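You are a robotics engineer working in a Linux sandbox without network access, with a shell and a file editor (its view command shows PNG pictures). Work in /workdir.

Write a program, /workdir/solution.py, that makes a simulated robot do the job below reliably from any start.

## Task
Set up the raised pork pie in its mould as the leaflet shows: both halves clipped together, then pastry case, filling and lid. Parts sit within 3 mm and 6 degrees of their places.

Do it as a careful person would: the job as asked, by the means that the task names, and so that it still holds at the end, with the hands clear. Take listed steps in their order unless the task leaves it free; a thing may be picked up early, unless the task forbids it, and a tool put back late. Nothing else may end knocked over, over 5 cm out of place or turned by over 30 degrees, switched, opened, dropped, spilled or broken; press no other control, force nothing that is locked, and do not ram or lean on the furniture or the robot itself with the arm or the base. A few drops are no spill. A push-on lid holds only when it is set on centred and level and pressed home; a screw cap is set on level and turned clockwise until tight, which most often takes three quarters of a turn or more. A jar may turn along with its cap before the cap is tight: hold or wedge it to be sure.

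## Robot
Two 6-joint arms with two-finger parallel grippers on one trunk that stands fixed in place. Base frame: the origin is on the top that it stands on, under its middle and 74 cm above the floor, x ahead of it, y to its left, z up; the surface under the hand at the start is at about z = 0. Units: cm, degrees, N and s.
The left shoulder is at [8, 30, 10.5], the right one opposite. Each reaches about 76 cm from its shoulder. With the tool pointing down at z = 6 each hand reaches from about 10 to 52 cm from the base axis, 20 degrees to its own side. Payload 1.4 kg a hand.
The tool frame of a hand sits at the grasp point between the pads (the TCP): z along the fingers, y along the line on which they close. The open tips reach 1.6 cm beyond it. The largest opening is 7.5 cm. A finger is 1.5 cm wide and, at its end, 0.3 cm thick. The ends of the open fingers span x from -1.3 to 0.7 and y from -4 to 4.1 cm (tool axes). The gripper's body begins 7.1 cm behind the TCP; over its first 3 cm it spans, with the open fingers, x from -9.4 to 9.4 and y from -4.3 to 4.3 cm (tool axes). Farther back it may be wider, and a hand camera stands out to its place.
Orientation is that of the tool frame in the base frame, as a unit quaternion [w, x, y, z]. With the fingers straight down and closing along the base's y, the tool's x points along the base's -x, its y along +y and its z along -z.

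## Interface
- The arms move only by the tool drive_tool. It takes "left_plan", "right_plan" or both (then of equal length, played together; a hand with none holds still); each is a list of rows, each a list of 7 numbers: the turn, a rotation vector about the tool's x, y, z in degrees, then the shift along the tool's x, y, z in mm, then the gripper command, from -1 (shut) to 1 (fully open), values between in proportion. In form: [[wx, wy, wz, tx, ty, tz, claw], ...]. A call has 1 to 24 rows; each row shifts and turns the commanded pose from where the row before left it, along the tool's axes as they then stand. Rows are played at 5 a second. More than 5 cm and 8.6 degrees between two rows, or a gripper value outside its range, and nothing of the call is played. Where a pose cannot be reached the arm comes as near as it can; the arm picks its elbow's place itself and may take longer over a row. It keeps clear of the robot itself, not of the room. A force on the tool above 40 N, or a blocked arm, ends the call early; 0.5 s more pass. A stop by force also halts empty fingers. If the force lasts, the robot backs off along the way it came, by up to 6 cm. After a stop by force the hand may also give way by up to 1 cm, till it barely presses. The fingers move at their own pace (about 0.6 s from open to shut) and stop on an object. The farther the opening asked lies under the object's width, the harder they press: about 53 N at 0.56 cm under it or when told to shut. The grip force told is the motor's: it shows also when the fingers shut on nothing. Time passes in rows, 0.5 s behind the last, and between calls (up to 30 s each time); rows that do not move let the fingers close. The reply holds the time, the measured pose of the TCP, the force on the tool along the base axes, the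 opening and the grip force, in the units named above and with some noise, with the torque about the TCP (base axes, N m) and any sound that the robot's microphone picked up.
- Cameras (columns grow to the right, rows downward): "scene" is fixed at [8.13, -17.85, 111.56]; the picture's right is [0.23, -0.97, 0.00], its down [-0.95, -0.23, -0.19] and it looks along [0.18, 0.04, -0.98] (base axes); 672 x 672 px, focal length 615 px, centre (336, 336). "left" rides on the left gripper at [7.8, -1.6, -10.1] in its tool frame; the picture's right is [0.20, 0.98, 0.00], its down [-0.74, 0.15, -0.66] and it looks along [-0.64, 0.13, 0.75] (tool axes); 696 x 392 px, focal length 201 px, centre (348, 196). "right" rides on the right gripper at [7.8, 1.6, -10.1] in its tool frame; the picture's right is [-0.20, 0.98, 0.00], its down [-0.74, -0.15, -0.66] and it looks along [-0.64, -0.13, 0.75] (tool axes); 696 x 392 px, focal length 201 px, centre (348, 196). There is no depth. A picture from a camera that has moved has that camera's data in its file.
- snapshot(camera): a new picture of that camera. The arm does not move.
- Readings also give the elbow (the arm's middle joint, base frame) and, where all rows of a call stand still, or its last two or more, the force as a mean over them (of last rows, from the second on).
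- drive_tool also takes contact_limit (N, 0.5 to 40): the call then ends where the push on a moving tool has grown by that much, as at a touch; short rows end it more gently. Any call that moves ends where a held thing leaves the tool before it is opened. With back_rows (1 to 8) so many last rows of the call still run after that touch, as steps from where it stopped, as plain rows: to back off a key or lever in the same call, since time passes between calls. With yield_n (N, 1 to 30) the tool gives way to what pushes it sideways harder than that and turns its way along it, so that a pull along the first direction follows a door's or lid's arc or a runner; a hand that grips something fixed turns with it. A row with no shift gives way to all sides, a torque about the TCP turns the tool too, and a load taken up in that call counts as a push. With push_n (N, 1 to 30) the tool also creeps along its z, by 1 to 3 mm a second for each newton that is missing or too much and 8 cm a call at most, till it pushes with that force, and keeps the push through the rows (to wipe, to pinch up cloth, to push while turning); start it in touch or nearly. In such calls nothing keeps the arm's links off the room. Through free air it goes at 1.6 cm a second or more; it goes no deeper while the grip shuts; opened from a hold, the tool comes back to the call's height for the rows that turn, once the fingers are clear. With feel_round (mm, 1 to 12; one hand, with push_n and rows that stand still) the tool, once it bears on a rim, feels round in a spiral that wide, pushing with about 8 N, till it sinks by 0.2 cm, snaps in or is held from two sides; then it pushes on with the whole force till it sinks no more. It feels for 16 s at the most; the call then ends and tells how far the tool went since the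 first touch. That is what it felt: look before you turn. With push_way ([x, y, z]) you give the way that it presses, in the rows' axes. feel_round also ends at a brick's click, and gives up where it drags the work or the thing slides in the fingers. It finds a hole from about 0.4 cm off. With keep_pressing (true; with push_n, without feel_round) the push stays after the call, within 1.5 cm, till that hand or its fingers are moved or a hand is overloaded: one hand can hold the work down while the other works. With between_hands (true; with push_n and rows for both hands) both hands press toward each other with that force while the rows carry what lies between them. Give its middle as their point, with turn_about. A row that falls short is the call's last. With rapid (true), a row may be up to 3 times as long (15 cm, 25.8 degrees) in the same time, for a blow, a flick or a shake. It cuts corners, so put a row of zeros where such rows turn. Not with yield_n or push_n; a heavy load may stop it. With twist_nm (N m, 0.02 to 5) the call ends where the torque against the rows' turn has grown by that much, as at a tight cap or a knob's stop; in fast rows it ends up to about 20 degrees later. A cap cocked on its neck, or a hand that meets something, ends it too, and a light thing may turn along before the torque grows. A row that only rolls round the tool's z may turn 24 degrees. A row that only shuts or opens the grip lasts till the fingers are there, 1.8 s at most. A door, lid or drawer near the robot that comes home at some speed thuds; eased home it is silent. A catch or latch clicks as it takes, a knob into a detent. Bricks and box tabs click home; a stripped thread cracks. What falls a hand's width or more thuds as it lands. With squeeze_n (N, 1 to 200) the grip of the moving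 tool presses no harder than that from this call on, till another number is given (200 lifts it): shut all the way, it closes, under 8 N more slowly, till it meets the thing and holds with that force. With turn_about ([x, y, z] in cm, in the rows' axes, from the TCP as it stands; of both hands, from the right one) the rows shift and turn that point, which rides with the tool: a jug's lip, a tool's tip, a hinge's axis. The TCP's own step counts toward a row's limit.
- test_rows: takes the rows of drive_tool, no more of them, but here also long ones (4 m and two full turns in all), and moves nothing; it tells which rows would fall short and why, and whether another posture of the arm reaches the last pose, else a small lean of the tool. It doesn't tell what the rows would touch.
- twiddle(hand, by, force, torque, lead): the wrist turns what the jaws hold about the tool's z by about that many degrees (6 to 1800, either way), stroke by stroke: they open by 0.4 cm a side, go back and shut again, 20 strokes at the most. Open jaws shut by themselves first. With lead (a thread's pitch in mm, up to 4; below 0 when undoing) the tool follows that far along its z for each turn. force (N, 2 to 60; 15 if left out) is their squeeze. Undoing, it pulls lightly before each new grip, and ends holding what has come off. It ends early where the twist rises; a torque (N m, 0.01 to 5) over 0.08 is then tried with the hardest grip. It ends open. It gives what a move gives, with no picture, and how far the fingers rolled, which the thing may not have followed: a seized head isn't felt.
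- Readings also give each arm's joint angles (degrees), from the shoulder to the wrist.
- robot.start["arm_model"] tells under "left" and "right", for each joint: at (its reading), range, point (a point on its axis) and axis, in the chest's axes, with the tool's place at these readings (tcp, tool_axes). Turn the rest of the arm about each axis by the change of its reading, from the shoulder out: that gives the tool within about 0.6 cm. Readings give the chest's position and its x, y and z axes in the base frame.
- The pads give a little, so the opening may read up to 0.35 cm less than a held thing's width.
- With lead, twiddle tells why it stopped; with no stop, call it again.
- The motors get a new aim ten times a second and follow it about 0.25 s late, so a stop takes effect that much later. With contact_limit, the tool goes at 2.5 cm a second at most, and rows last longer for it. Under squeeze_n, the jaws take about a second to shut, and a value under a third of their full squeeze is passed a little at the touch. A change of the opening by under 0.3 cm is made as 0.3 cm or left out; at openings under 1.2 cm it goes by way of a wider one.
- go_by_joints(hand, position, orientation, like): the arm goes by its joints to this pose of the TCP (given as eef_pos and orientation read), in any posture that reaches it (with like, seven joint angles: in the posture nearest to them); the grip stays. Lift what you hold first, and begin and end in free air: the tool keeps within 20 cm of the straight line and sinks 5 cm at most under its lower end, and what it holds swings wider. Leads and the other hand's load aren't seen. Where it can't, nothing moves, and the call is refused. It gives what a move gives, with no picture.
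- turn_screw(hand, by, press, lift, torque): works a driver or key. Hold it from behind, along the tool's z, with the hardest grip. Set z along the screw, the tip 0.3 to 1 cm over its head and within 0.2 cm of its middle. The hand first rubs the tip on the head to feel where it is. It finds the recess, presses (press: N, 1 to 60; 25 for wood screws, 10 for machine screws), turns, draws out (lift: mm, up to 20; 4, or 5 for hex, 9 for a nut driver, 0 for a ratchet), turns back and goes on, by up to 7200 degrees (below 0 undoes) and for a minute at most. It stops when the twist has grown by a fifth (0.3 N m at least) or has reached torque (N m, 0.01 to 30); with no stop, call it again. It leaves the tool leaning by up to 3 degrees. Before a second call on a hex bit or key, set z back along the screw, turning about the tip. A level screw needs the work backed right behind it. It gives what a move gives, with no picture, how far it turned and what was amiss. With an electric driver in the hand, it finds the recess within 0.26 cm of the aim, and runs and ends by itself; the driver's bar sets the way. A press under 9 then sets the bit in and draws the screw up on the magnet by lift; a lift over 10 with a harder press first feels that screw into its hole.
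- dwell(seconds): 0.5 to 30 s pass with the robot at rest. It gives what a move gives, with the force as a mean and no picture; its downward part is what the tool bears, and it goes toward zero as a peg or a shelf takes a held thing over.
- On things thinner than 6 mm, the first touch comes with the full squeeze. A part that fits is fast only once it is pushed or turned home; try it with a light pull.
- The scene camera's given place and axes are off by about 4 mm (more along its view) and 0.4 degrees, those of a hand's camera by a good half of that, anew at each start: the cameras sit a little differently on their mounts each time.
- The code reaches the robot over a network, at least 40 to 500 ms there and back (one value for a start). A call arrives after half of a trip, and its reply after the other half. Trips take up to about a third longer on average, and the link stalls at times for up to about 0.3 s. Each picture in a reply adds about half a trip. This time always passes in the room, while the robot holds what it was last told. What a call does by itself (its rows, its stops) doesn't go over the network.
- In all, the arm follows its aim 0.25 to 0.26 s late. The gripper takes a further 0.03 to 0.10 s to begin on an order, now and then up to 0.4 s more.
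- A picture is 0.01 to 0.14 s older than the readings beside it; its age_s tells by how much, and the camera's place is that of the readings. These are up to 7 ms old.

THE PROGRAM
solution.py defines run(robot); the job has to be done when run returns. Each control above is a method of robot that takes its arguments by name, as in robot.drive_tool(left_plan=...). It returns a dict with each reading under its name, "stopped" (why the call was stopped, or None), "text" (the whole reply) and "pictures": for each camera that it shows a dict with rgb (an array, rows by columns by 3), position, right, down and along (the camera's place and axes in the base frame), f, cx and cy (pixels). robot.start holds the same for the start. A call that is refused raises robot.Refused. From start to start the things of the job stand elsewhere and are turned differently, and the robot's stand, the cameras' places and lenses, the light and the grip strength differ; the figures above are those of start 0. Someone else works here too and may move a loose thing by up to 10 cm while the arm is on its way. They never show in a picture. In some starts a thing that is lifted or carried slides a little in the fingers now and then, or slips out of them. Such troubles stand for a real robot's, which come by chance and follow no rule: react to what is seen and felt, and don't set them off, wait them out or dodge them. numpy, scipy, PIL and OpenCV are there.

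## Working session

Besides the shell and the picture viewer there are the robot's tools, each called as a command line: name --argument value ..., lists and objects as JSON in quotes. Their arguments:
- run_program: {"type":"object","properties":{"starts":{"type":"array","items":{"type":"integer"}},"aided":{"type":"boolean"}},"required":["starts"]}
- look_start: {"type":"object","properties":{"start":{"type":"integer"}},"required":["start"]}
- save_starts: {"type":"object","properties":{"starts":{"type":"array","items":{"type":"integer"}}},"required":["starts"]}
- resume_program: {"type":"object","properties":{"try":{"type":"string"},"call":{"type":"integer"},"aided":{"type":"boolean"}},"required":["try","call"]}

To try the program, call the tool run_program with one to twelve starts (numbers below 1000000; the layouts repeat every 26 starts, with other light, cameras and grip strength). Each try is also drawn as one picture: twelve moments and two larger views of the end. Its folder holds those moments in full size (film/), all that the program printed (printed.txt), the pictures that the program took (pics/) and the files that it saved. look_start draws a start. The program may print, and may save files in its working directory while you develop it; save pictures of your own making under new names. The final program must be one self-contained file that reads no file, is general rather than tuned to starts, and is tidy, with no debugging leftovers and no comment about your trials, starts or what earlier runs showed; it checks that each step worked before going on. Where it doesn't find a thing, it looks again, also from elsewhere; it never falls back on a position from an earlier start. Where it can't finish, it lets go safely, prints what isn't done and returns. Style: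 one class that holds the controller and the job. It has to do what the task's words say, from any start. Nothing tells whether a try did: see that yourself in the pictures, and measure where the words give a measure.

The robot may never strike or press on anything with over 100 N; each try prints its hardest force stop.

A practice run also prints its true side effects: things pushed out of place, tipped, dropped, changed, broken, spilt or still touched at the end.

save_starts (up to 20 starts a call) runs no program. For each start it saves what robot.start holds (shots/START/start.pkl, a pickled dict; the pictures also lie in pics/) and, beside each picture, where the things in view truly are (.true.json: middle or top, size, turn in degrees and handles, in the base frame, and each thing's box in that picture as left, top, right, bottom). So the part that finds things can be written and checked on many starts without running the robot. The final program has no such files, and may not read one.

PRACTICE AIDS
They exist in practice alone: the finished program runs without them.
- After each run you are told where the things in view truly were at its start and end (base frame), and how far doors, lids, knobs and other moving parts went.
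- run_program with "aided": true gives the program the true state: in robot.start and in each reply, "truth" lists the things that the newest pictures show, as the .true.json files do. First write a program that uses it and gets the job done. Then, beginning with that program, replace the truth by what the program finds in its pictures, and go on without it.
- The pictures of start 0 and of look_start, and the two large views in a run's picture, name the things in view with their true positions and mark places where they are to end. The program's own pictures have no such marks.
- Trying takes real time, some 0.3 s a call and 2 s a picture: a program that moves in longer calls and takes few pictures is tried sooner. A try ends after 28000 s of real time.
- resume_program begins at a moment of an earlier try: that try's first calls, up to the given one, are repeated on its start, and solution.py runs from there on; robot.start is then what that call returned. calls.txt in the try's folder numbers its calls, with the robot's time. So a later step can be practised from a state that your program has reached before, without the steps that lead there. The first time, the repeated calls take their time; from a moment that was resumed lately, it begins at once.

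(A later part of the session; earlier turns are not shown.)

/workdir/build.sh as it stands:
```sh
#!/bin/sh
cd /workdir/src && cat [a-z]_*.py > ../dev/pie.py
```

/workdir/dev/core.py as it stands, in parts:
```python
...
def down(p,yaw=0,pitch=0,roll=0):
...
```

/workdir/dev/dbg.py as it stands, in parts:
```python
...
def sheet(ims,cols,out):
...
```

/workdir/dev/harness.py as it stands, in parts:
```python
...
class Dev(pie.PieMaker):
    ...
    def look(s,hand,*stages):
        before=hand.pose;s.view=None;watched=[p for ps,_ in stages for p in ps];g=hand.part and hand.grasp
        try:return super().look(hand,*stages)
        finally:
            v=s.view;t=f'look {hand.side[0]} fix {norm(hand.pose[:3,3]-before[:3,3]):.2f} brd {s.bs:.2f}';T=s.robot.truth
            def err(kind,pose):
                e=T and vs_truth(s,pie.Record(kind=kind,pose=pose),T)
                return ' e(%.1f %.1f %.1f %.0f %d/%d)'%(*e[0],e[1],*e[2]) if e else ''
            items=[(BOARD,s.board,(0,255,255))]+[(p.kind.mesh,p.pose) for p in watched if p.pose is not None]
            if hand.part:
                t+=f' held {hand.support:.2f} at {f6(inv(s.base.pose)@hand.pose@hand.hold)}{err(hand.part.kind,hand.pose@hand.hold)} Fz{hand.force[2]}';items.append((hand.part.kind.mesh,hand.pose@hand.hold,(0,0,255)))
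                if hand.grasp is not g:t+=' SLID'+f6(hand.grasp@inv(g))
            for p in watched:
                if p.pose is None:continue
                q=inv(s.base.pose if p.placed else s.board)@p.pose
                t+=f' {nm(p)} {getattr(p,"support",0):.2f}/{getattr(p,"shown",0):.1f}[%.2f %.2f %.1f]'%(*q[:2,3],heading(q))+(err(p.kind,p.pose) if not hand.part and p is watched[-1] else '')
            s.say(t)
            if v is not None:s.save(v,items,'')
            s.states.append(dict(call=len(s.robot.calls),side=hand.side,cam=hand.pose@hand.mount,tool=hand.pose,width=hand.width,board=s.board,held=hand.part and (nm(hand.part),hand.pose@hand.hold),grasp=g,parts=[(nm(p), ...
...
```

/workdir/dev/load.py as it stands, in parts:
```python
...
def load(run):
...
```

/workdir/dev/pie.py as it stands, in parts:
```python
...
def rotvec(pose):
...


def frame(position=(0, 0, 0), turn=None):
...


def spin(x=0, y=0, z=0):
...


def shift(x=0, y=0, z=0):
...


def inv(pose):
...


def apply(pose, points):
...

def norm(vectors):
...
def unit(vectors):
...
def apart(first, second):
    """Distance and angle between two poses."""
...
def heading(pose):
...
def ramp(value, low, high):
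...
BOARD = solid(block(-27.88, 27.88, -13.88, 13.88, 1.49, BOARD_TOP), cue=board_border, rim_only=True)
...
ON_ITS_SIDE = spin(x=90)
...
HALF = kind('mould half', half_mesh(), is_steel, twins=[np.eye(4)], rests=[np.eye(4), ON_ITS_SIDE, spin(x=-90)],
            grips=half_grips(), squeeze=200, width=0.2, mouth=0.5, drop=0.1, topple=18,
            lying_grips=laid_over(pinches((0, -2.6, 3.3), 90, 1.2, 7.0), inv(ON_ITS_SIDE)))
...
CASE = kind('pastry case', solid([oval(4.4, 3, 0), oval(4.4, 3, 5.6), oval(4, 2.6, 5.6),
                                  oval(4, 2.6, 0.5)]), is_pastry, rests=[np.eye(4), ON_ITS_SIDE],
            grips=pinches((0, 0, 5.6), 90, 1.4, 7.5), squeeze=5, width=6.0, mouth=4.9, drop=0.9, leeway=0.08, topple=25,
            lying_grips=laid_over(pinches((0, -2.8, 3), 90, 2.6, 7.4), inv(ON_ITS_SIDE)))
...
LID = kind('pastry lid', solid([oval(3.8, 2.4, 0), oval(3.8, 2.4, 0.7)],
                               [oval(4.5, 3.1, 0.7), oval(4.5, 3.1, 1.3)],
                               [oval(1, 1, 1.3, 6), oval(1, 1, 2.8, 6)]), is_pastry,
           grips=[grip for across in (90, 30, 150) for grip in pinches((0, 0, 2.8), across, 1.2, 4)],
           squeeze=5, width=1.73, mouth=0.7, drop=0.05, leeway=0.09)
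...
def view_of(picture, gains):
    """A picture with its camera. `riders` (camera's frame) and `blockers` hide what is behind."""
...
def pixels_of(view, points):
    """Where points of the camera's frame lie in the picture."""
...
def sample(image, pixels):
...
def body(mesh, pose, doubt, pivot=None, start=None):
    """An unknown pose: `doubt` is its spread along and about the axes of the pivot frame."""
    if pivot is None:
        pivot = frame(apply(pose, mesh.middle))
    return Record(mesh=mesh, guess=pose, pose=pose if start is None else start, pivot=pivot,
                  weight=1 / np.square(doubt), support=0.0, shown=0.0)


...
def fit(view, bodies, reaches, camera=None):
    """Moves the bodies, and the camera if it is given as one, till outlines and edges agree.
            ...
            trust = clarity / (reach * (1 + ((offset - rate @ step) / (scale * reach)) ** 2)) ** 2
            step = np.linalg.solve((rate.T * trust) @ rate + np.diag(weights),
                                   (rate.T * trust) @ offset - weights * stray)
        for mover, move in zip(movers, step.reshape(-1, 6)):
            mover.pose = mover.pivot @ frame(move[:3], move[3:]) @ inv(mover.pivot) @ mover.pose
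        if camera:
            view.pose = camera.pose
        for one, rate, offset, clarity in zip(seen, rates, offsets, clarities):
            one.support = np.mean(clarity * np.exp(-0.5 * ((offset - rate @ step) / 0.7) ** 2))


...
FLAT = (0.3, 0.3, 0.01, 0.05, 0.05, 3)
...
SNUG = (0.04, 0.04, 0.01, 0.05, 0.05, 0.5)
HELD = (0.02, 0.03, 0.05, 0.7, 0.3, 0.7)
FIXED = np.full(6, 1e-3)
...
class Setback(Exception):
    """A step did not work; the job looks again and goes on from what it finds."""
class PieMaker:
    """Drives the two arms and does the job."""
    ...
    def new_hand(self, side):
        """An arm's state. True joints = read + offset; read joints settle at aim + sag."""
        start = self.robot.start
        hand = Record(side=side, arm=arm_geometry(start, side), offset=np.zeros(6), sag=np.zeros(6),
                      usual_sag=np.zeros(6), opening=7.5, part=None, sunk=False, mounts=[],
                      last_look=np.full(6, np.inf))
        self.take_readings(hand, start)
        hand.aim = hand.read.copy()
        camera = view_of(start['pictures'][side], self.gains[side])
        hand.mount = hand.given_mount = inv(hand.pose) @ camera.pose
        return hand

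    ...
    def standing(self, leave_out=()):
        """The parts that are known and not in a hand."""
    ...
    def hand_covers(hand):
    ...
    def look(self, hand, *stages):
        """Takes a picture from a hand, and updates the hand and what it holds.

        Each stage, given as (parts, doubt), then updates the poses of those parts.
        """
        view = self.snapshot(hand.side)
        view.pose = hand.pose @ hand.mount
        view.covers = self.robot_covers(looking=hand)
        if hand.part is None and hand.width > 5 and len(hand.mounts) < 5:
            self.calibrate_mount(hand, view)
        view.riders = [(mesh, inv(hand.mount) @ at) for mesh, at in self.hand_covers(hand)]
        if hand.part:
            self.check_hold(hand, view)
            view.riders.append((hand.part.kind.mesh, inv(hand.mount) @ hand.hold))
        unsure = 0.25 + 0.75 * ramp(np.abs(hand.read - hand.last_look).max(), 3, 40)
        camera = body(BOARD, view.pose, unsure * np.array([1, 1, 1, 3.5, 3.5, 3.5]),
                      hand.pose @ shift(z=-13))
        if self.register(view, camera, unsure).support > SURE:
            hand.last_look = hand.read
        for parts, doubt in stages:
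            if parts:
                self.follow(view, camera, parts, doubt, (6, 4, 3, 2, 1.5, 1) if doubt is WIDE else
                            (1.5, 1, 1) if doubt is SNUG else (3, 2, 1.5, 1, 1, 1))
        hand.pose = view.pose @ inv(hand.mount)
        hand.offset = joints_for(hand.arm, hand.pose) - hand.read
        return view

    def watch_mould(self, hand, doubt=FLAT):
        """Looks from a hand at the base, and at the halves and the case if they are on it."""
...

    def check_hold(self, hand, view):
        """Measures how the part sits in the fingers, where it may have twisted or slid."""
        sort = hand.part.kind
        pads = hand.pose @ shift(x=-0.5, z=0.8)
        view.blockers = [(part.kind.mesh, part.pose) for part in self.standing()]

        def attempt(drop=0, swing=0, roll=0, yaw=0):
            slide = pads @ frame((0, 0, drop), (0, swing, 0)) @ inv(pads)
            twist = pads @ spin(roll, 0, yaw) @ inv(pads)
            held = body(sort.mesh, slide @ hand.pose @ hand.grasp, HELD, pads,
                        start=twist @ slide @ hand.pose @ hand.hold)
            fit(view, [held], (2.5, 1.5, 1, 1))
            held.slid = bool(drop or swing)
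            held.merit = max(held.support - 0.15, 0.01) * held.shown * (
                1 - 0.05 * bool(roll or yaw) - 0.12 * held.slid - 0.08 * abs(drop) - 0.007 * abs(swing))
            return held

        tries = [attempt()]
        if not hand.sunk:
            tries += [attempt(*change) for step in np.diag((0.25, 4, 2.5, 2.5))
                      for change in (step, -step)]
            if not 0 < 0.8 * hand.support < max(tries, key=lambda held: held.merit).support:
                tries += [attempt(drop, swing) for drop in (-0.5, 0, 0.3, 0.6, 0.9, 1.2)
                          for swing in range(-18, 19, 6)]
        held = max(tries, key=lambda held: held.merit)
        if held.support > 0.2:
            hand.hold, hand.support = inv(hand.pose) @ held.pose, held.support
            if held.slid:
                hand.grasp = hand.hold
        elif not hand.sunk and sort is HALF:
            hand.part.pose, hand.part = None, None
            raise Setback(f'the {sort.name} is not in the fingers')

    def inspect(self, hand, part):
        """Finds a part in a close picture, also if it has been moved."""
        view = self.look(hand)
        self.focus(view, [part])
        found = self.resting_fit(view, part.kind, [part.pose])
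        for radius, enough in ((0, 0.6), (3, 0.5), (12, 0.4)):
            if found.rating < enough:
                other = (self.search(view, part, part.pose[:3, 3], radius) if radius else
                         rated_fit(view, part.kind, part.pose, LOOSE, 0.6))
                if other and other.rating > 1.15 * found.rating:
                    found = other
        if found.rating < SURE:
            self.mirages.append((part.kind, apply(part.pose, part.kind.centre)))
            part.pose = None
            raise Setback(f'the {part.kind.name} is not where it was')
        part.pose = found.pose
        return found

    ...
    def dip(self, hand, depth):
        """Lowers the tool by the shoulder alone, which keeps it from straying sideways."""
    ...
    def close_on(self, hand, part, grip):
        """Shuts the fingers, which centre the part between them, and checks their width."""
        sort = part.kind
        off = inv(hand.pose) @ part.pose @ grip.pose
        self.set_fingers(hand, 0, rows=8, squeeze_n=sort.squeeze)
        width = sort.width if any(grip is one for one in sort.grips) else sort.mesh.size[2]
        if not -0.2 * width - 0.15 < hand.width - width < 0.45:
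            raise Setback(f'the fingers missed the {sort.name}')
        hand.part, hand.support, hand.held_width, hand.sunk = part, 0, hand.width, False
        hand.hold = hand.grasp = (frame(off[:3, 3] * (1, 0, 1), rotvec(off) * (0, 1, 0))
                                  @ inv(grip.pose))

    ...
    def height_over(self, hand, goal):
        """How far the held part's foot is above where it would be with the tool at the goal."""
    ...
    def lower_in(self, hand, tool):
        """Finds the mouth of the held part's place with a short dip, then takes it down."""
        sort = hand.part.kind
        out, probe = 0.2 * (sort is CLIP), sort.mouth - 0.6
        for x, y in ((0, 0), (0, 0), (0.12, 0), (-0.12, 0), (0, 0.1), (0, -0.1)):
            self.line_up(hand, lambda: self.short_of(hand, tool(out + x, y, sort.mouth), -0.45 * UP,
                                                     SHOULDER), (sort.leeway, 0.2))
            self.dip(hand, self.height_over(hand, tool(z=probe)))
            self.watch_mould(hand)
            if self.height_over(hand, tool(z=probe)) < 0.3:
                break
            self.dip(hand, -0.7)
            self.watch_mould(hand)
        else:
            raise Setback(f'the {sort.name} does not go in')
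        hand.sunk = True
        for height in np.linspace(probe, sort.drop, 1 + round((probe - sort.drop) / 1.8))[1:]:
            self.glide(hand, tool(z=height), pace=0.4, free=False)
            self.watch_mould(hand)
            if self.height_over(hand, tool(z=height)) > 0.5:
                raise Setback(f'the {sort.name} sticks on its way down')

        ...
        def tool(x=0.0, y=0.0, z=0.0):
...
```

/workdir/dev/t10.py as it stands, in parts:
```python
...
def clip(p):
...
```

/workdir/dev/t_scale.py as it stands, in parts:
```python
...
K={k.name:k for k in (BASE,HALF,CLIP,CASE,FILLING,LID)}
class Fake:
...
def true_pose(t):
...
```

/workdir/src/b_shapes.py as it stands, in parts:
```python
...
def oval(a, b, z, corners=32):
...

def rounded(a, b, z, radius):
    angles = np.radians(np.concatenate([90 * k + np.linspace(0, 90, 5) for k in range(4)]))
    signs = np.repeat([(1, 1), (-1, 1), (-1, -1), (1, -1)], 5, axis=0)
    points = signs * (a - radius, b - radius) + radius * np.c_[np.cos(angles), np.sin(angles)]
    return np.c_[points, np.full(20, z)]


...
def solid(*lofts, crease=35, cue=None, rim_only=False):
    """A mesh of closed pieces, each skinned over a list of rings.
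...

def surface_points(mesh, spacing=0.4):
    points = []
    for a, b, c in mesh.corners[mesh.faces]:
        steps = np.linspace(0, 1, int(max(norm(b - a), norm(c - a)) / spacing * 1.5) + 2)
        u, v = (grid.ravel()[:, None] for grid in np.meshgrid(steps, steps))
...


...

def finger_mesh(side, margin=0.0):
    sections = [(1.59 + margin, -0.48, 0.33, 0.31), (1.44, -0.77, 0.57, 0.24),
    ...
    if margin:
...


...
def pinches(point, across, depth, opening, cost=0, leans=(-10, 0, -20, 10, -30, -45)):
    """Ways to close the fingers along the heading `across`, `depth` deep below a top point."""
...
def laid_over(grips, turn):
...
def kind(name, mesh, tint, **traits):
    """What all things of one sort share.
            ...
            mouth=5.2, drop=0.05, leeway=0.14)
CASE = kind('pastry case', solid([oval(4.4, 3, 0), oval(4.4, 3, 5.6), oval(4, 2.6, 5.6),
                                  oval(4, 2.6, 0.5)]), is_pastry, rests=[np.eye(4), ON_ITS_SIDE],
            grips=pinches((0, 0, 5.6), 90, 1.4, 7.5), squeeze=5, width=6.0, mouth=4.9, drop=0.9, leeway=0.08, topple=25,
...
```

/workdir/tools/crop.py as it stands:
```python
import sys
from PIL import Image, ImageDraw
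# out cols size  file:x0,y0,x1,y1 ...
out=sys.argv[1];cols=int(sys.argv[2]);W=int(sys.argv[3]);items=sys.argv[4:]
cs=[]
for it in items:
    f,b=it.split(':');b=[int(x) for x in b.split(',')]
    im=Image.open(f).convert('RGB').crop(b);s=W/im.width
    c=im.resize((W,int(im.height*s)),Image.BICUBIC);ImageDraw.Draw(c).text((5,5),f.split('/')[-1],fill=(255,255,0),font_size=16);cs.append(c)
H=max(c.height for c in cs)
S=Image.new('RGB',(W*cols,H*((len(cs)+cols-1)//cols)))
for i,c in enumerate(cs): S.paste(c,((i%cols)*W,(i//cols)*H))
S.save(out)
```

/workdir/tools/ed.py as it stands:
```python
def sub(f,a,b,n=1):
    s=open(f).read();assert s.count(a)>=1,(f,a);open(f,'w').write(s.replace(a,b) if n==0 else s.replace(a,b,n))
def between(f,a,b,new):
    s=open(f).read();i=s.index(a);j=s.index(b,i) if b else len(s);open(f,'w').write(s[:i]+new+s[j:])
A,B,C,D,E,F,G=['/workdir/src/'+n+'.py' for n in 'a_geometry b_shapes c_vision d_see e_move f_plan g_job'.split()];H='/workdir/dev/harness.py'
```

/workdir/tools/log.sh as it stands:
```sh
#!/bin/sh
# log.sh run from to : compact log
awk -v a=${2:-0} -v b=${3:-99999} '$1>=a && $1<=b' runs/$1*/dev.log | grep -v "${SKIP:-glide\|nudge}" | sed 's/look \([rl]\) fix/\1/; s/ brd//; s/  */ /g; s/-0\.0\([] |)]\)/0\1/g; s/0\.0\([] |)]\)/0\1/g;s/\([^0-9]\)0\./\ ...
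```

```bash
cd /workdir; cat > /tmp/e.py <<'EOF'
from ed import *
sub(C,"""            one.support = np.mean(clarity * np.exp(-0.5 * ((offset - rate @ step) / 0.7) ** 2))
""","""            one.agreement = clarity * np.exp(-0.5 * ((offset - rate @ step) / 0.7) ** 2)
            one.support, one.rates = one.agreement.mean(), rate
""")
sub(C,"weight=1 / np.square(doubt), support=0.0, shown=0.0)","weight=1 / np.square(doubt), support=0.0, shown=0.0, agreement=np.zeros(0),\n                  rates=np.zeros((0, 6)))")
between(D,"    def check_hold(","    def inspect(",'''    def check_hold(self, hand, view):
        """Measures how the part sits in the fingers, where it may have twisted or slid down."""
        pads = hand.pose @ shift(x=-0.5, z=0.8)
        view.blockers = [(part.kind.mesh, part.pose) for part in self.standing()]

        def attempt(drop=0, turn=(0, 0, 0)):
            slide = shift(z=-drop) @ pads @ spin(y=turn[1]) @ inv(pads)
            twist = pads @ spin(turn[0], 0, turn[2]) @ inv(pads)
            held = body(hand.mesh, slide @ hand.pose @ hand.grasp, HELD, pads,
                        start=twist @ slide @ hand.pose @ hand.hold)
            fit(view, [held], (2.5, 1.5, 1, 1))
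            held.slid = bool(drop or turn[1])
            telling = 0.15 + ramp(np.abs(held.rates[:, 2]), 1, 6)
            held.merit = (telling @ (held.agreement - 0.2) * (1 - 0.05 * any(turn) - 0.15 * held.slid)
                          - 0.7 * held.slid)
            return held

        tries = [attempt()]
        if not hand.sunk:
            tries += [attempt(drop) for drop in (-0.6, -0.3, 0.25, 0.5, 0.75, 1, 1.25, 1.5, 1.8)]
            tries += [attempt(0, sign * axis) for axis in np.diag((2.5, 0, 2.5))[::2] for sign in (1, -1)]
        if hand.part.kind in (CASE, LID) and hand.bumped:
            tries += [attempt(drop, (0, swing, 0)) for drop in (-0.3, 0)
                      for swing in (-12, -8, -4, 4, 8, 12)]
        held = max(tries, key=lambda held: held.merit)
        if held.support > 0.2:
            hand.hold, hand.support = inv(hand.pose) @ held.pose, held.support
            if held.slid:
                hand.grasp = hand.hold
        elif not hand.sunk and hand.part.kind is HALF:
            hand.part.pose, hand.part = None, None
            raise Setback('the mould half is not in the fingers')

''')
sub(D,"view.riders.append((hand.part.kind.mesh,","view.riders.append((hand.mesh,")
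sub(D,"part=None, sunk=False, mounts","part=None, sunk=False, bumped=False, mounts")
sub(D,"HELD = (0.02, 0.03, 0.05, 0.7, 0.3, 0.7)","HELD = (0.012, 0.03, 0.06, 0.7, 0.2, 0.7)")
sub(G,"""        hand.part, hand.support, hand.held_width, hand.sunk = part, 0, hand.width, False
""","""        hand.part, hand.support, hand.held_width = part, 0, hand.width
        hand.mesh = case_mesh(hand.width / width) if sort is CASE and width == sort.width else sort.mesh
        hand.sunk = hand.bumped = False
""")
sub(B,"""CASE = kind('pastry case', solid([oval(4.4, 3, 0), oval(4.4, 3, 5.6), oval(4, 2.6, 5.6),
                                  oval(4, 2.6, 0.5)]), is_pastry,""","""CASE = kind('pastry case', case_mesh(), is_pastry,""")
sub(B,"def finger_mesh(","""def case_mesh(squashed=1.0):
    return solid([oval(a, b * squashed, z) for a, b, z in [
        (4.25, 2.85, 0), (4.4, 3, 0.15), (4.4, 3, 5.6), (4, 2.6, 5.6), (4, 2.6, 0.5)]], crease=50)


def finger_mesh(""")
sub(G,"""            self.dip(hand, self.height_over(hand, tool(z=probe)))
            self.watch_mould(hand)
""","""            self.dip(hand, self.height_over(hand, tool(z=probe)))
            hand.bumped = True
            self.watch_mould(hand)
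""")
sub(H,"items.append((hand.part.kind.mesh,hand.pose@hand.hold,(0,0,255)))","items.append((hand.mesh,hand.pose@hand.hold,(0,0,255)))")
EOF
PYTHONPATH=tools python3 /tmp/e.py && ./build.sh; cd dev; cat > t_hold.py <<'EOF'
import sys,pickle
from dbg import *
exec(open('t_scale.py').read().split('for d in')[0])
KK={n.split()[1]:k for n,k in K.items()}
for d in sys.argv[1:]:
    st,calls=pickle.load(open(d+'/calls.pkl','rb'));S=pickle.load(open(d+'/states.pkl','rb'));m=PieMaker(Fake(st));print('==',d)
    eps=[]
    for i,s in enumerate(S):
        if s['held']:
            if not S[i-1]['held']:eps.append([])
            eps[-1].append(s)
    for ep in eps:
        k=KK[ep[0]['held'][0]];h=Record(part=Record(kind=k),sunk=False,bumped=False,width=ep[0]['width']);h.mesh=case_mesh(h.width/6) if k is CASE else k.mesh
        h.grasp=h.hold=g=ep[0]['grasp'];line=f"{ep[0]['call']} {k.name[-4:]}:";bad=n=0;last=np.zeros(3)
        for s in ep[:14]:
            if s['held'][1][2,3]<6 and s is not ep[0] and k is not HALF:break
            r=calls[s['call']-1][2];v=view_of(r['pictures'][s['side']],m.gains[s['side']]);v.pose=s['cam'];h.pose=s['tool']
            v.riders=[(mesh,inv(v.pose)@h.pose@at) for mesh,at in m.hand_covers(h)]
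            m.standing=lambda:[Record(kind=KK[n],pose=p) for n,p,_ in s['parts']]
            m.check_hold(h,v);keep=h.hold,h.grasp;c=apply(h.hold,k.mesh.middle)-apply(g,k.mesh.middle);cur=np.r_[c[[0,2]],rotvec(h.hold@inv(g))[1]/12]
            if norm(cur-last)>.1:line+=' %d(%.2f %.2f %.0f)'%(s['call'],*cur[:2],cur[2]*12);last=cur
            for dz in (.35,.9,1.4):
                sl=inv(h.pose)@shift(z=dz)@h.pose;h.hold,h.grasp=sl@keep[0],sl@keep[1]
                try:m.check_hold(h,v);e=apart(h.hold,keep[0])[0]
                except Setback:e=9;h.part=Record(kind=k)
                n+=1;bad+=e>.15
            h.hold,h.grasp=keep
        print(line,'| s%.2f missed %d/%d'%(h.support,bad,n))
EOF
export OMP_NUM_THREADS=1; (python3 t_hold.py ../runs/020* > /tmp/o1 2>&1 & python3 t_hold.py ../runs/019* ../runs/017* ../runs/016* >/tmp/o2 2>&1; wait); cat /tmp/o1 /tmp/o2 | sed 's/\([^0-9]\)0\./\1./g'
```

```text
== ../runs/020_start12
20 half: 20(-.04 -.27 -0) | s.55 missed 0/18
55 half: | s.49 missed 0/24
90 clip: | s.58 missed 2/18
133 clip: | s.58 missed 4/18
172 case: | s.62 missed 0/27
222 ling: | s.42 missed 0/15
252  lid: 257(.09 .49 -0) | s.37 missed 3/18
== ../runs/020_start14
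18 half: | s.44 missed 0/21
52 half: | s.41 missed 3/18
87 clip: | s.50 missed 3/12
121 clip: | s.51 missed 5/42
193 case: | s.44 missed 0/24
== ../runs/020_start4
18 half: | s.40 missed 1/3
35 half: | s.53 missed 1/15
67 half: | s.43 missed 0/3
85 half: | s.39 missed 1/18
116 clip: | s.54 missed 1/15
157 clip: 157(.23 1.21 0) | s.48 missed 8/27
== ../runs/019_start4
18 half: | s.41 missed 1/12
45 half: | s.43 missed 0/18
79 clip: 83(.00 .29 0) | s.59 missed 1/21
134 clip: | s.42 missed 1/15
177 clip: | s.43 missed 1/21
== ../runs/017_start4
Traceback (most recent call last):
  File "/workdir/dev/t_hold.py", line 14, in <module>
    h.grasp=h.hold=g=ep[0]['grasp'];line=f"{ep[0]['call']} {k.name[-4:]}:";bad=n=0;last=np.zeros(3)
                     ~~~~~^^^^^^^^^
KeyError: 'grasp'
```

```bash
cd /workdir/dev; sed -i "s/n+=1;bad+=e>.15/n+=1;bad+=e>.15;line+=' [%d %.1f:%.1f]'%(s['call'],dz,e) if e>.15 else ''/" t_hold.py; export OMP_NUM_THREADS=1; python3 t_hold.py ../runs/020* | grep -v "missed 0" | sed 's/\([^0-9]\)0\./\1./g'; cd ..;  python3 tools/zoom.py /tmp/a.png 3 440 0.8 runs/020_start12/ov/249.jpg:480,200,920,560 runs/020_start12/ov/252.jpg:480,200,920,560 runs/020_start12/ov/257.jpg:480,200,920,560;  W=150 tools/log.sh 020_start12 246 268 | sed 's/half [^]]*\]//g'
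```

```text
== ../runs/020_start12
90 clip: [97 .3:.4] [99 .3:.4] | s.58 missed 2/18
133 clip: [139 .3:.4] [143 .3:.4] [146 .3:.4] [148 .3:.4] | s.58 missed 4/18
252  lid: [252 .9:.6] [255 .9:.6] 257(.09 .49 -0) [265 .9:.6] | s.37 missed 3/18
== ../runs/020_start14
52 half: [58 .3:.3] [62 .3:.3] [66 .3:.3] | s.41 missed 3/18
87 clip: [87 .3:.2] [87 .9:.2] [87 1.4:.2] | s.50 missed 3/12
121 clip: [121 .3:.3] [130 .3:.4] [146 .3:.4] [148 .3:.4] [156 .3:.4] | s.51 missed 5/42
== ../runs/020_start4
18 half: [18 .3:.3] | s.40 missed 1/3
35 half: [35 .3:.4] | s.53 missed 1/15
85 half: [93 .3:.3] | s.39 missed 1/18
116 clip: [116 .3:.2] | s.54 missed 1/15
157 clip: 157(.23 1.21 0) [159 .3:.4] [161 .3:.3] [161 .9:1.5] [163 .9:1.5] [165 .9:1.5] [167 .9:1.5] [169 .9:1.5] [171 .9:1.5] | s.48 missed 8/27
246 r .06 .93 lid .47/1.0[19.98 -.56 179.1] e(-.1 0 0 -1 0/0)
248 r .05 .92 lid .43/.9[20.02 -.62 178.5] e(-.1 0 0 -2 0/0)
249 r .01 .92 lid .43/.9[20.03 -.62 177.8] e(-.1 0 0 -2 0/0)
250 fingers 0 -> 1.57 4.4 N
252 r .05 .93 held .25 at [19.94 -.16 3.37|.6 .2 179.1] e(0 0 0 -1 0/0) Fz-1.6
255 r 1.04 .93 held .25 at [1.16 -.77 7.92|-.6 -.4 180] e(0 .2 .1 -1 1/1) Fz0 base .86/.6[-.15 -.04 -.4]  half .55/.1[.11 
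257 r .06 .92 held .30 at [.20 -.08 6.84|.2 -.8 179.9] e(0 .2 .1 -1 1/1) Fz.4 base .86/.6[-.17 -.04 -.4]  half .52/.1[.11 
260 r .04 .93 held .31 at [.03 .07 6.77|-.7 1.2 -179.5] e(0 .2 0 -1 1/1) Fz-.4 base .86/.6[-.19 -.03 -.4]  half .54/.1[.11
263 r .01 .93 held .33 at [.08 .13 6.69|-.3 1.5 -179.6] e(0 .2 0 -1 1/1) Fz-.7 base .87/.6[-.19 -.03 -.4]  half .52/.1[.11
265 r .04 .92 held .32 at [.12 -.06 5.86|.4 -1.4 -179.5] e(0 .2 0 -1 1/1) Fz0 base .83/.6[-.17 -.04 -.4]  half .43/.1[.11 
266 fingers 2.93 -> 2.99 .1 N
268 r .09 .93 base .89/.6[-.16 -.04 -.4] lid .45/1.0[-.04 -.05 -178.7] e(0 .1 -.1 0 0/0)
268 SEATED lid True .15 1.7 [.15 -.00 5.60|-.4 -.1 -178.3] TRUE hal(.1 0 0 0/0) hal(.1 .1 0 0/0) cli(.1 0 0 0/0) cli(.1 .1 0 -2/0) cas(.3 0 0 -2/0) fi
```

View /tmp/a.png

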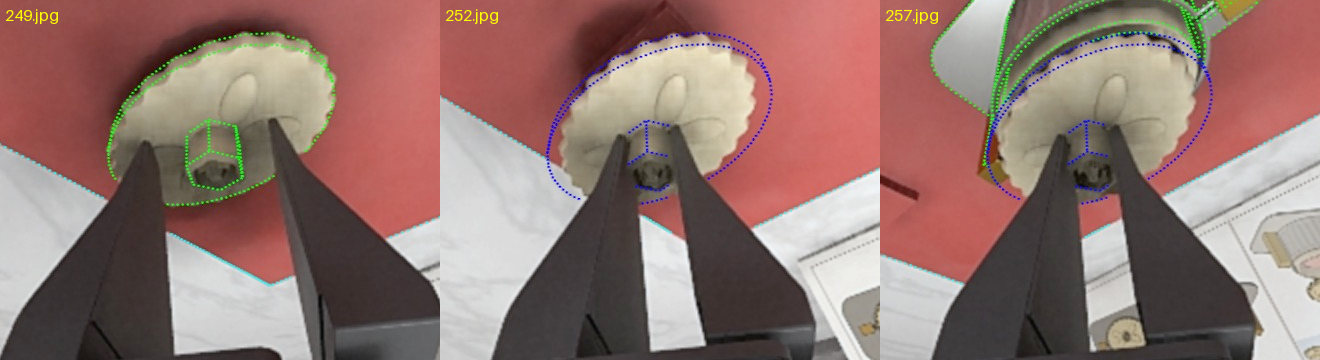

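```bash
cd /workdir/dev; cat > /tmp/t.py <<'EOF'
import sys,pickle
sys.path.insert(0,'/workdir/dev')
from dbg import *
exec(open('t_scale.py').read().split('for d in')[0])
ims=[]
for d,cs in (('../runs/020_start12',(244,246,268)),('../runs/020_start14',(190,))):
    st,calls=pickle.load(open(d+'/calls.pkl','rb'));S=pickle.load(open(d+'/states.pkl','rb'));m=PieMaker(Fake(st))
    for c in cs:
        s=min(S,key=lambda s:abs(s['call']-c));r=calls[s['call']-1][2];v=view_of(r['pictures'][s['side']],m.gains[s['side']]);v.pose=s['cam']
        p=[q for n,q,_ in s['parts'] if n=='lid'][0]
        x,y=np.meshgrid(np.arange(-5.5,5.5,.02),np.arange(4,-4,-.02))
        im=sample(v.image,pixels_of(v,apply(inv(v.pose)@p,np.dstack([x,y,x*0+1.3]))));im=np.clip(im,0,255).astype(np.uint8)
        for q in oval(4.5,3.1,0,72):cv2.circle(im,(int((q[0]+5.5)*50),int((4-q[1])*50)),1,(0,255,0),-1)
        ims.append(im)
sheet(ims,2,'/tmp/a.png')
EOF
python3 /tmp/t.py
```

```text
(no output)
```

View /tmp/a.png

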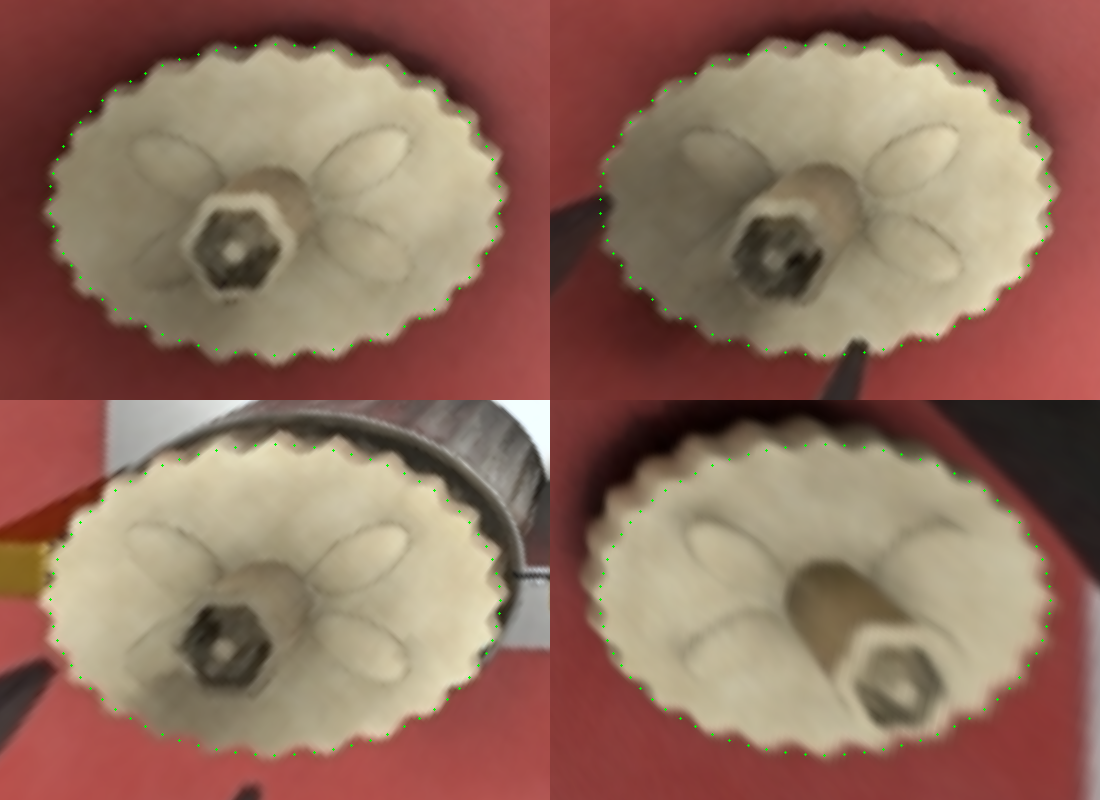

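```bash
cd /workdir/dev; cat > t_shape.py <<'EOF'
import sys,pickle
from dbg import *
exec(open('t_scale.py').read().split('for d in')[0])
KK={n.split()[1]:k for n,k in K.items()};name=sys.argv[1]
def lid(a,b,d,z0,z1,r,ri,h):
    def zig(z):return np.where((np.arange(48)%2)[:,None],oval(a-d,b-d,z,48),oval(a,b,z,48))
    return solid([oval(3.8,2.4,0,48),oval(3.8,2.4,z0,48),zig(z0),zig(z1),oval(.5,.5,z1,48)],[oval(r,r,z1,6),oval(r,r,h,6),oval(ri,ri,h,6),oval(ri,ri,z1+.01,6)],crease=80)
def filling(a,b,ti,th,bi,bh,h):return solid([oval(a-bi,b-bi,0),oval(a,b,bh),oval(a,b,h-th),oval(a-ti,b-ti,h)],cue=meat_border,rim_only=True)
def case(a,b,w,bi,h,fl):return solid([oval(a-bi,b-bi,0),oval(a,b,bi),oval(a,b,h),oval(a-w,b-w,h),oval(a-w,b-w,fl)],crease=50)
f,x={'lid':(lid,[4.62,3.22,.26,.7,1.3,1,.75,2.8]),'filling':(filling,[3.67,2.27,.37,.4,.37,.4,4.1]),'case':(case,[4.4,3,.4,.15,5.6,.5])}[name]
L=[]
for d in sys.argv[2:]:
    st,calls=pickle.load(open(d+'/calls.pkl','rb'));S=pickle.load(open(d+'/states.pkl','rb'));m=PieMaker(Fake(st));b=[t for t in st['truth'] if 'board' in t['name']][0];seen=[]
    for s in S:
        r=calls[s['call']-1][2];T=r.get('truth') or [];ts=[t for t in T if t['name'].endswith(name) and t['tilt']==0]
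        if not ts or (s['held'] and s['held'][0]==name):continue
        Bd=frame((*b['centre'][:2],0),(0,0,b['yaw']));A=Bd@inv(s['board']);cam=A@s['cam'];tool=A@s['tool'];p=true_pose(ts[0]);p[2,3]=round(p[2,3]+.01,1)
        if norm(p[:3,3]-cam[:3,3])>30 or any(norm(cam[:3,3]-c)<3 for c in seen):continue
        v=view_of(r['pictures'][s['side']],m.gains[s['side']]);v.pose=cam;v.riders=[(mesh,inv(cam)@tool@at) for mesh,at in m.hand_covers(Record(width=s['width']))]
        if s['held']:v.riders.append((KK[s['held'][0]].mesh,inv(cam)@A@s['held'][1]))
        th=[(K[t['name']].mesh,true_pose(t)) for t in T if t['name'] in K and t is not ts[0] and 'base' not in t['name']];v.blockers=th
        fit(v,[body(BOARD,Bd,FIXED)],(3,2,1.5,1,1),body(BOARD,cam,.5*np.array([1,1,1,3.5,3.5,3.5]),tool@shift(z=-13)))
        q=body(KK[name].mesh,p,FLAT);fit(v,[q],(3,2,1.5,1))
        if q.support>.35 and q.shown>.7:L.append((v,p));seen.append(cam[:3,3])
    del calls
def score(x):
    mesh=f(*x);o=[];E=[]
    for v,p in L:
        q=body(mesh,p,FLAT);fit(v,[q],(2,1.5,1));ray=p[:3,3]-v.pose[:3,3];o.append(q.support);E.append(((q.pose[:2,3]-p[:2,3])@unit(ray[:2]),(heading(q.pose)-heading(p)+90)%180-90))
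    return np.mean(o),np.mean(E,0)[0],np.std(E,0)
x=np.array(x,float);best=score(x);print(len(L),x,best)
for step in (.1,.05,.03):
    for i in range(len(x)):
        for sg in (1,-1):
            while True:
                y=x.copy();y[i]+=sg*step
                if y[i]<.02:break
                s=score(y)
                if s[0]<=best[0]+3e-4:break
                x,best=y,s
print(x,best)
EOF
export OMP_NUM_THREADS=1; R="../runs/020* ../runs/019*"; (python3 t_shape.py lid $R >/tmp/o1 2>&1 & (python3 t_shape.py filling $R; python3 t_shape.py case $R) > /tmp/o2 2>&1; wait); cat /tmp/o1 /tmp/o2
```

```text
21 [4.62 3.22 0.26 0.7  1.3  1.   0.75 2.8 ] (np.float64(0.6554176124813635), np.float64(-0.018481252208621894), array([0.03, 0.16]))
[4.57 3.17 0.26 0.7  1.3  0.95 0.62 2.75] (np.float64(0.7203070518827801), np.float64(-0.06333120614143836), array([0.03, 0.09]))
25 [3.67 2.27 0.37 0.4  0.37 0.4  4.1 ] (np.float64(0.44323327729781825), np.float64(-0.14400076316462512), array([0.08, 0.91]))
[3.62 2.27 0.43 0.48 0.63 0.5  4.1 ] (np.float64(0.482927709654172), np.float64(-0.0760520624802571), array([0.09, 0.54]))
23 [4.4  3.   0.4  0.15 5.6  0.5 ] (np.float64(0.6162852652969004), np.float64(0.0727896701991774), array([0.06, 0.72]))
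[4.37 2.95 0.35 0.25 5.6  0.18] (np.float64(0.651799377530635), np.float64(0.068168420924378), array([0.08, 0.92]))
```

```bash
cd /workdir/dev; python3 - <<'EOF'
s=open('t_shape.py').read()
s=s.replace("def case(","def filling2(a,b,r,q,h):return solid([oval(a-i,b-i,z) for i,z in[(q,0),(.3*q,.3*q),(0,q),(0,h-r),(.3*r,h-.3*r),(r,h)]],cue=meat_border,rim_only=True)\ndef case(").replace("(filling,[3.67,2.27,.37,.4,.37,.4,4.1])","(filling2,[3.67,2.27,.7,.7,4.1])")
open('t_shape.py','w').write(s)
EOF
export OMP_NUM_THREADS=1; python3 t_shape.py filling ../runs/020* ../runs/019*
```

```text
25 [3.67 2.27 0.7  0.7  4.1 ] (np.float64(0.4356322956757699), np.float64(-0.055022820131384834), array([0.07, 0.58]))
[3.67 2.27 0.44 0.5  3.92] (np.float64(0.4522937215766957), np.float64(-0.02867501616657921), array([0.06, 0.64]))
```

```bash
cd /workdir; cat > /tmp/e.py <<'EOF'
from ed import *
between(B,"def case_mesh(","def finger_mesh(",'''def lid_mesh():
    """A plug under a fluted disc with a six-sided chimney."""
    def flutes(z):
        return np.where(np.arange(48)[:, None] % 2, oval(4.32, 2.92, z, 48), oval(4.59, 3.19, z, 48))

    return solid([oval(3.8, 2.4, 0, 48), oval(3.8, 2.4, 0.7, 48), flutes(0.7), flutes(1.3),
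                  oval(0.5, 0.5, 1.3, 48)],
                 [oval(r, r, z, 6) for r, z in [(0.97, 1.3), (0.97, 2.8), (0.64, 2.8), (0.64, 1.31)]],
                 crease=80)


''')
sub(B,"def surface_points(",'''def squashed(mesh, axis, ratio):
    stretch = np.eye(3) + (ratio - 1) * np.outer(axis, axis)
    corners = mesh.middle + (mesh.corners - mesh.middle) @ stretch
    normals = unit(mesh.normals @ np.linalg.inv(stretch))
    levels = (normals * corners[mesh.faces[:, 0]]).sum(1)
    return Record(**{**vars(mesh), 'corners': corners, 'normals': normals, 'levels': levels})


def surface_points(''')
sub(B,"def rounded(",'''def ovals(*sizes):
    return [oval(*size) for size in sizes]


def rounded(''')
between(B,"CASE = kind(",None,'''CASE = kind('pastry case', solid(ovals((4.18, 2.78, 0), (4.38, 2.98, 0.2), (4.38, 2.98, 5.6),
                                       (4, 2.6, 5.6), (4, 2.6, 0.5)), crease=50),
            is_pastry, rests=[np.eye(4), ON_ITS_SIDE],
            grips=pinches((0, 0, 5.6), 90, 1.4, 7.5), squeeze=5, width=6.0, mouth=4.9, drop=0.9, leeway=0.1, topple=25,
            lying_grips=laid_over(pinches((0, -2.8, 3), 90, 2.6, 7.4), inv(ON_ITS_SIDE)))
FILLING = kind('pork filling', solid(ovals((3.09, 1.72, 0), (3.64, 2.27, 0.5), (3.64, 2.27, 3.55),
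                                           (3.14, 1.77, 4.1)), cue=meat_border, rim_only=True),
               is_meat, rests=[np.eye(4), ON_ITS_SIDE], grips=pinches((0, 0, 4.1), 90, 1.5, 6.6), squeeze=5,
               width=4.54, mouth=5.1, drop=2.7, leeway=0.15, topple=25,
               lying_grips=laid_over(pinches((0, -2.05, 2.27), 90, 2.2, 6.2), inv(ON_ITS_SIDE)))
LID = kind('pastry lid', lid_mesh(), is_pastry,
           grips=[grip for across in (90, 30, 150) for grip in pinches((0, 0, 2.8), across, 1.2, 4)],
           squeeze=5, width=1.73, mouth=0.7, drop=0.05, leeway=0.1)


''')
sub(G,"""        hand.mesh = case_mesh(hand.width / width) if sort is CASE and width == sort.width else sort.mesh
""","""        hand.mesh = squashed(sort.mesh, grip.pose[:3, 1], hand.width / width if sort.squeeze < 10 else 1)
""")
sub(D,"""            fit(view, [held], (2.5, 1.5, 1, 1))
            held.slid""","""            fit(view, [held], (2.5, 1.5, 1, 1))
            held.slid""")
EOF
PYTHONPATH=tools python3 /tmp/e.py && ./build.sh; cd dev; cat > /tmp/t.py <<'EOF'
import sys,pickle
sys.path.insert(0,'/workdir/dev')
from dbg import *
exec(open('t_scale.py').read().split('for d in')[0])
KK={n.split()[1]:k for n,k in K.items()}
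for d in sys.argv[1:]:
    st,calls=pickle.load(open(d+'/calls.pkl','rb'));S=pickle.load(open(d+'/states.pkl','rb'));m=PieMaker(Fake(st))
    for i,s in enumerate(S):
        if s['held'] and not S[i-1]['held'] and s['held'][0] in('lid','case','filling'):
            k=KK[s['held'][0]];r=calls[s['call']-1][2];v=view_of(r['pictures'][s['side']],m.gains[s['side']]);v.pose=s['cam'];v.riders=[(mesh,inv(v.pose)@s['tool']@at) for mesh,at in m.hand_covers(Record(width=s['width']))]
            o=[]
            for ratio in np.arange(.8,1.01,.02):
                q=body(squashed(k.mesh,s['held'][1][:3,:3].T@s['tool'][:3,1],ratio),s['held'][1],(.05,.05,.1,1,.3,1),s['tool']);fit(v,[q],(2.5,1.5,1,1));o.append(q.support)
            print(k.name,'%.3f'%(s['width']/k.width),np.array(o))
EOF
python3 /tmp/t.py ../runs/020* ../runs/017*
```

```text
pastry case 0.860 [0.4  0.4  0.52 0.61 0.64 0.55 0.46 0.47 0.35 0.36 0.34]
pork filling 0.965 [0.1  0.1  0.11 0.11 0.13 0.2  0.34 0.33 0.35 0.41 0.44]
pastry lid 0.908 [0.39 0.45 0.5  0.62 0.59 0.48 0.38 0.33 0.29 0.28 0.27]
pastry case 0.863 [0.31 0.36 0.42 0.54 0.57 0.54 0.43 0.42 0.38 0.28 0.25]
pastry case 0.860 [0.42 0.45 0.44 0.39 0.37 0.54 0.46 0.41 0.44 0.41 0.39]
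pork filling 0.965 [0.09 0.09 0.1  0.1  0.12 0.13 0.37 0.35 0.35 0.45 0.48]
pastry lid 0.936 [0.22 0.21 0.23 0.25 0.24 0.26 0.25 0.28 0.32 0.31 0.32]
```

```bash
cd /workdir; cat > /tmp/e.py <<'EOF'
from ed import *
sub(G,"hand.width / width if sort.squeeze < 10 else 1)","(hand.width + 0.08) / width if sort.squeeze < 10 else 1)")
sub(B,"width=1.73","width=1.9")
sub(D,"""(1 - 0.05 * any(turn) - 0.15 * held.slid)
                          - 0.7 * held.slid)""","""(1 - 0.05 * any(turn) - 0.07 * held.slid)
                          - 0.8 * abs(drop))""")
sub('/workdir/dev/t_hold.py',"h.mesh=case_mesh(h.width/6) if k is CASE else k.mesh","h.mesh=squashed(k.mesh,ep[0]['grasp'][1,:3],(h.width+.08)/k.width if k.squeeze<10 else 1)")
EOF
PYTHONPATH=tools python3 /tmp/e.py && ./build.sh; cd dev; export OMP_NUM_THREADS=1; (python3 t_hold.py ../runs/020_start1* > /tmp/o1 2>&1 & python3 t_hold.py ../runs/019* ../runs/020_start4 >/tmp/o2 2>&1; wait); cat /tmp/o1 /tmp/o2 | sed 's/\([^0-9]\)0\./\1./g'
```

```text
== ../runs/020_start12
20 half: 20(-.04 -.27 -0) | s.55 missed 0/18
55 half: | s.49 missed 0/24
90 clip: | s.58 missed 0/18
133 clip: [143 .9:.4] [143 1.4:.4] | s.58 missed 2/18
172 case: | s.65 missed 0/27
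222 ling: | s.59 missed 0/15
252  lid: | s.46 missed 0/18
== ../runs/020_start14
18 half: | s.44 missed 0/21
52 half: [66 .3:.3] | s.41 missed 1/18
87 clip: [87 .3:.2] [87 .9:.2] [87 1.4:.2] | s.50 missed 3/12
121 clip: | s.51 missed 0/42
193 case: | s.49 missed 0/24
== ../runs/019_start4
18 half: | s.41 missed 0/12
45 half: 49(-.07 -.25 -0) 51(-.05 -.07 0) [51 .9:.2] [51 1.4:.2] | s.46 missed 2/18
79 clip: [79 .3:.2] 83(.00 .29 0) | s.59 missed 1/21
134 clip: | s.42 missed 0/15
177 clip: [193 .3:.3] | s.43 missed 1/21
== ../runs/020_start4
18 half: | s.40 missed 0/3
35 half: 35(-.02 .46 -0) [35 .3:.3] [35 .9:.4] [35 1.4:.4] [39 .3:.3] [39 .9:.3] [39 1.4:.3] 41(-.03 .19 -0) | s.54 missed 6/15
67 half: | s.43 missed 0/3
85 half: | s.39 missed 0/18
116 clip: [116 .3:.2] 123(.00 .22 -0) | s.55 missed 1/15
157 clip: 157(.23 1.21 0) [159 .9:.4] [159 1.4:.4] [161 .9:1.5] [163 .9:1.5] [165 .9:1.5] [167 .9:1.5] [169 .9:1.5] [171 .9:1.5] | s.48 missed 8/27
```

```bash
cd /workdir/dev; cat t_plan.py; W=150 ../tools/log.sh 020_start14 225 245 | head -20; cd ..; python3 tools/crop.py /tmp/a.png 2 600 runs/020_start14/ov/227.jpg:500,400,1344,1100 runs/020_start14/ov/$(ls runs/020_start14/ov | tail -1):500,400,1344,1100
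```

```text
import sys,pickle,json,time,glob
from dbg import *
class Fake:
    def __init__(s,st):s.start=st
def truth_pose(kind,t,board):
    R=spin(z=t['yaw']);c=np.array(t['centre']);mid=kind.mesh.middle.copy()
    if kind is LID:mid[2]=1.4
    if t['tilt']>55: R=R@spin(x=90)
    elif t['tilt']>3:
        l=apply(inv(board),c);d=np.array([np.sign(l[0]),0,0]) if abs(l[0])-28>abs(l[1])-14 else np.array([0,np.sign(l[1]),0]);d=board[:3,:3]@d
        R=frame(turn=np.cross([0,0,1],d)*t['tilt'])@R
    return frame(c)@R@frame(-mid)
def world(s):
    st=pickle.load(open(f'../shots/{s}/start.pkl','rb'));th=json.load(open(f'../shots/{s}/pics/000_scene.true.json'))['things']
    m=PieMaker(Fake(st));lid=[t for t in th if 'lid' in t['name']][0]['centre'];m.board=frame((lid[0]+.5,lid[1]+20,0),(0,0,-90));m.base.pose=m.board@shift(z=1.5)
    for p in m.parts:
        t=[t for t in th if t['name']==p.kind.name][0];th.remove(t);p.pose=truth_pose(p.kind,t,m.board)
    for h in m.hands:
        b=math.copysign(100,h.arm.foot[1]);h.pose=frame(h.arm.foot,(0,0,b))@shift(x=27,z=6)@POINTING_DOWN;h.read=joints_for(h.arm,h.pose)
    return m
if __name__=='__main__':
  for s in map(int,sys.argv[1:]):
    m=world(s);out=[];t=time.time()
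    for p in m.parts:
        for k in range(3):
            try:w=m.choose_take(p)
            except Setback as e:out.append(p.kind.name.split()[1]+' FAIL');p.pose=m.seats(p)[0];break
            out.append(f"{p.kind.name.split()[1]}:{w.hand.side[0]}{w.cost:.0f}"+('*' if w.seat is None else ''))
            if w.seat is not None:p.pose=w.seat;break
            p.pose=levelled(m.good_stopover(p,w.hand,inv(w.grip.pose),w.grip.opening),1.5)
        p.placed=True
    print(s,'%.0fs'%(time.time()-t),*out,flush=True)awk: fatal: cannot open file `runs/020_start14*/dev.log' for reading: No such file or directory
```

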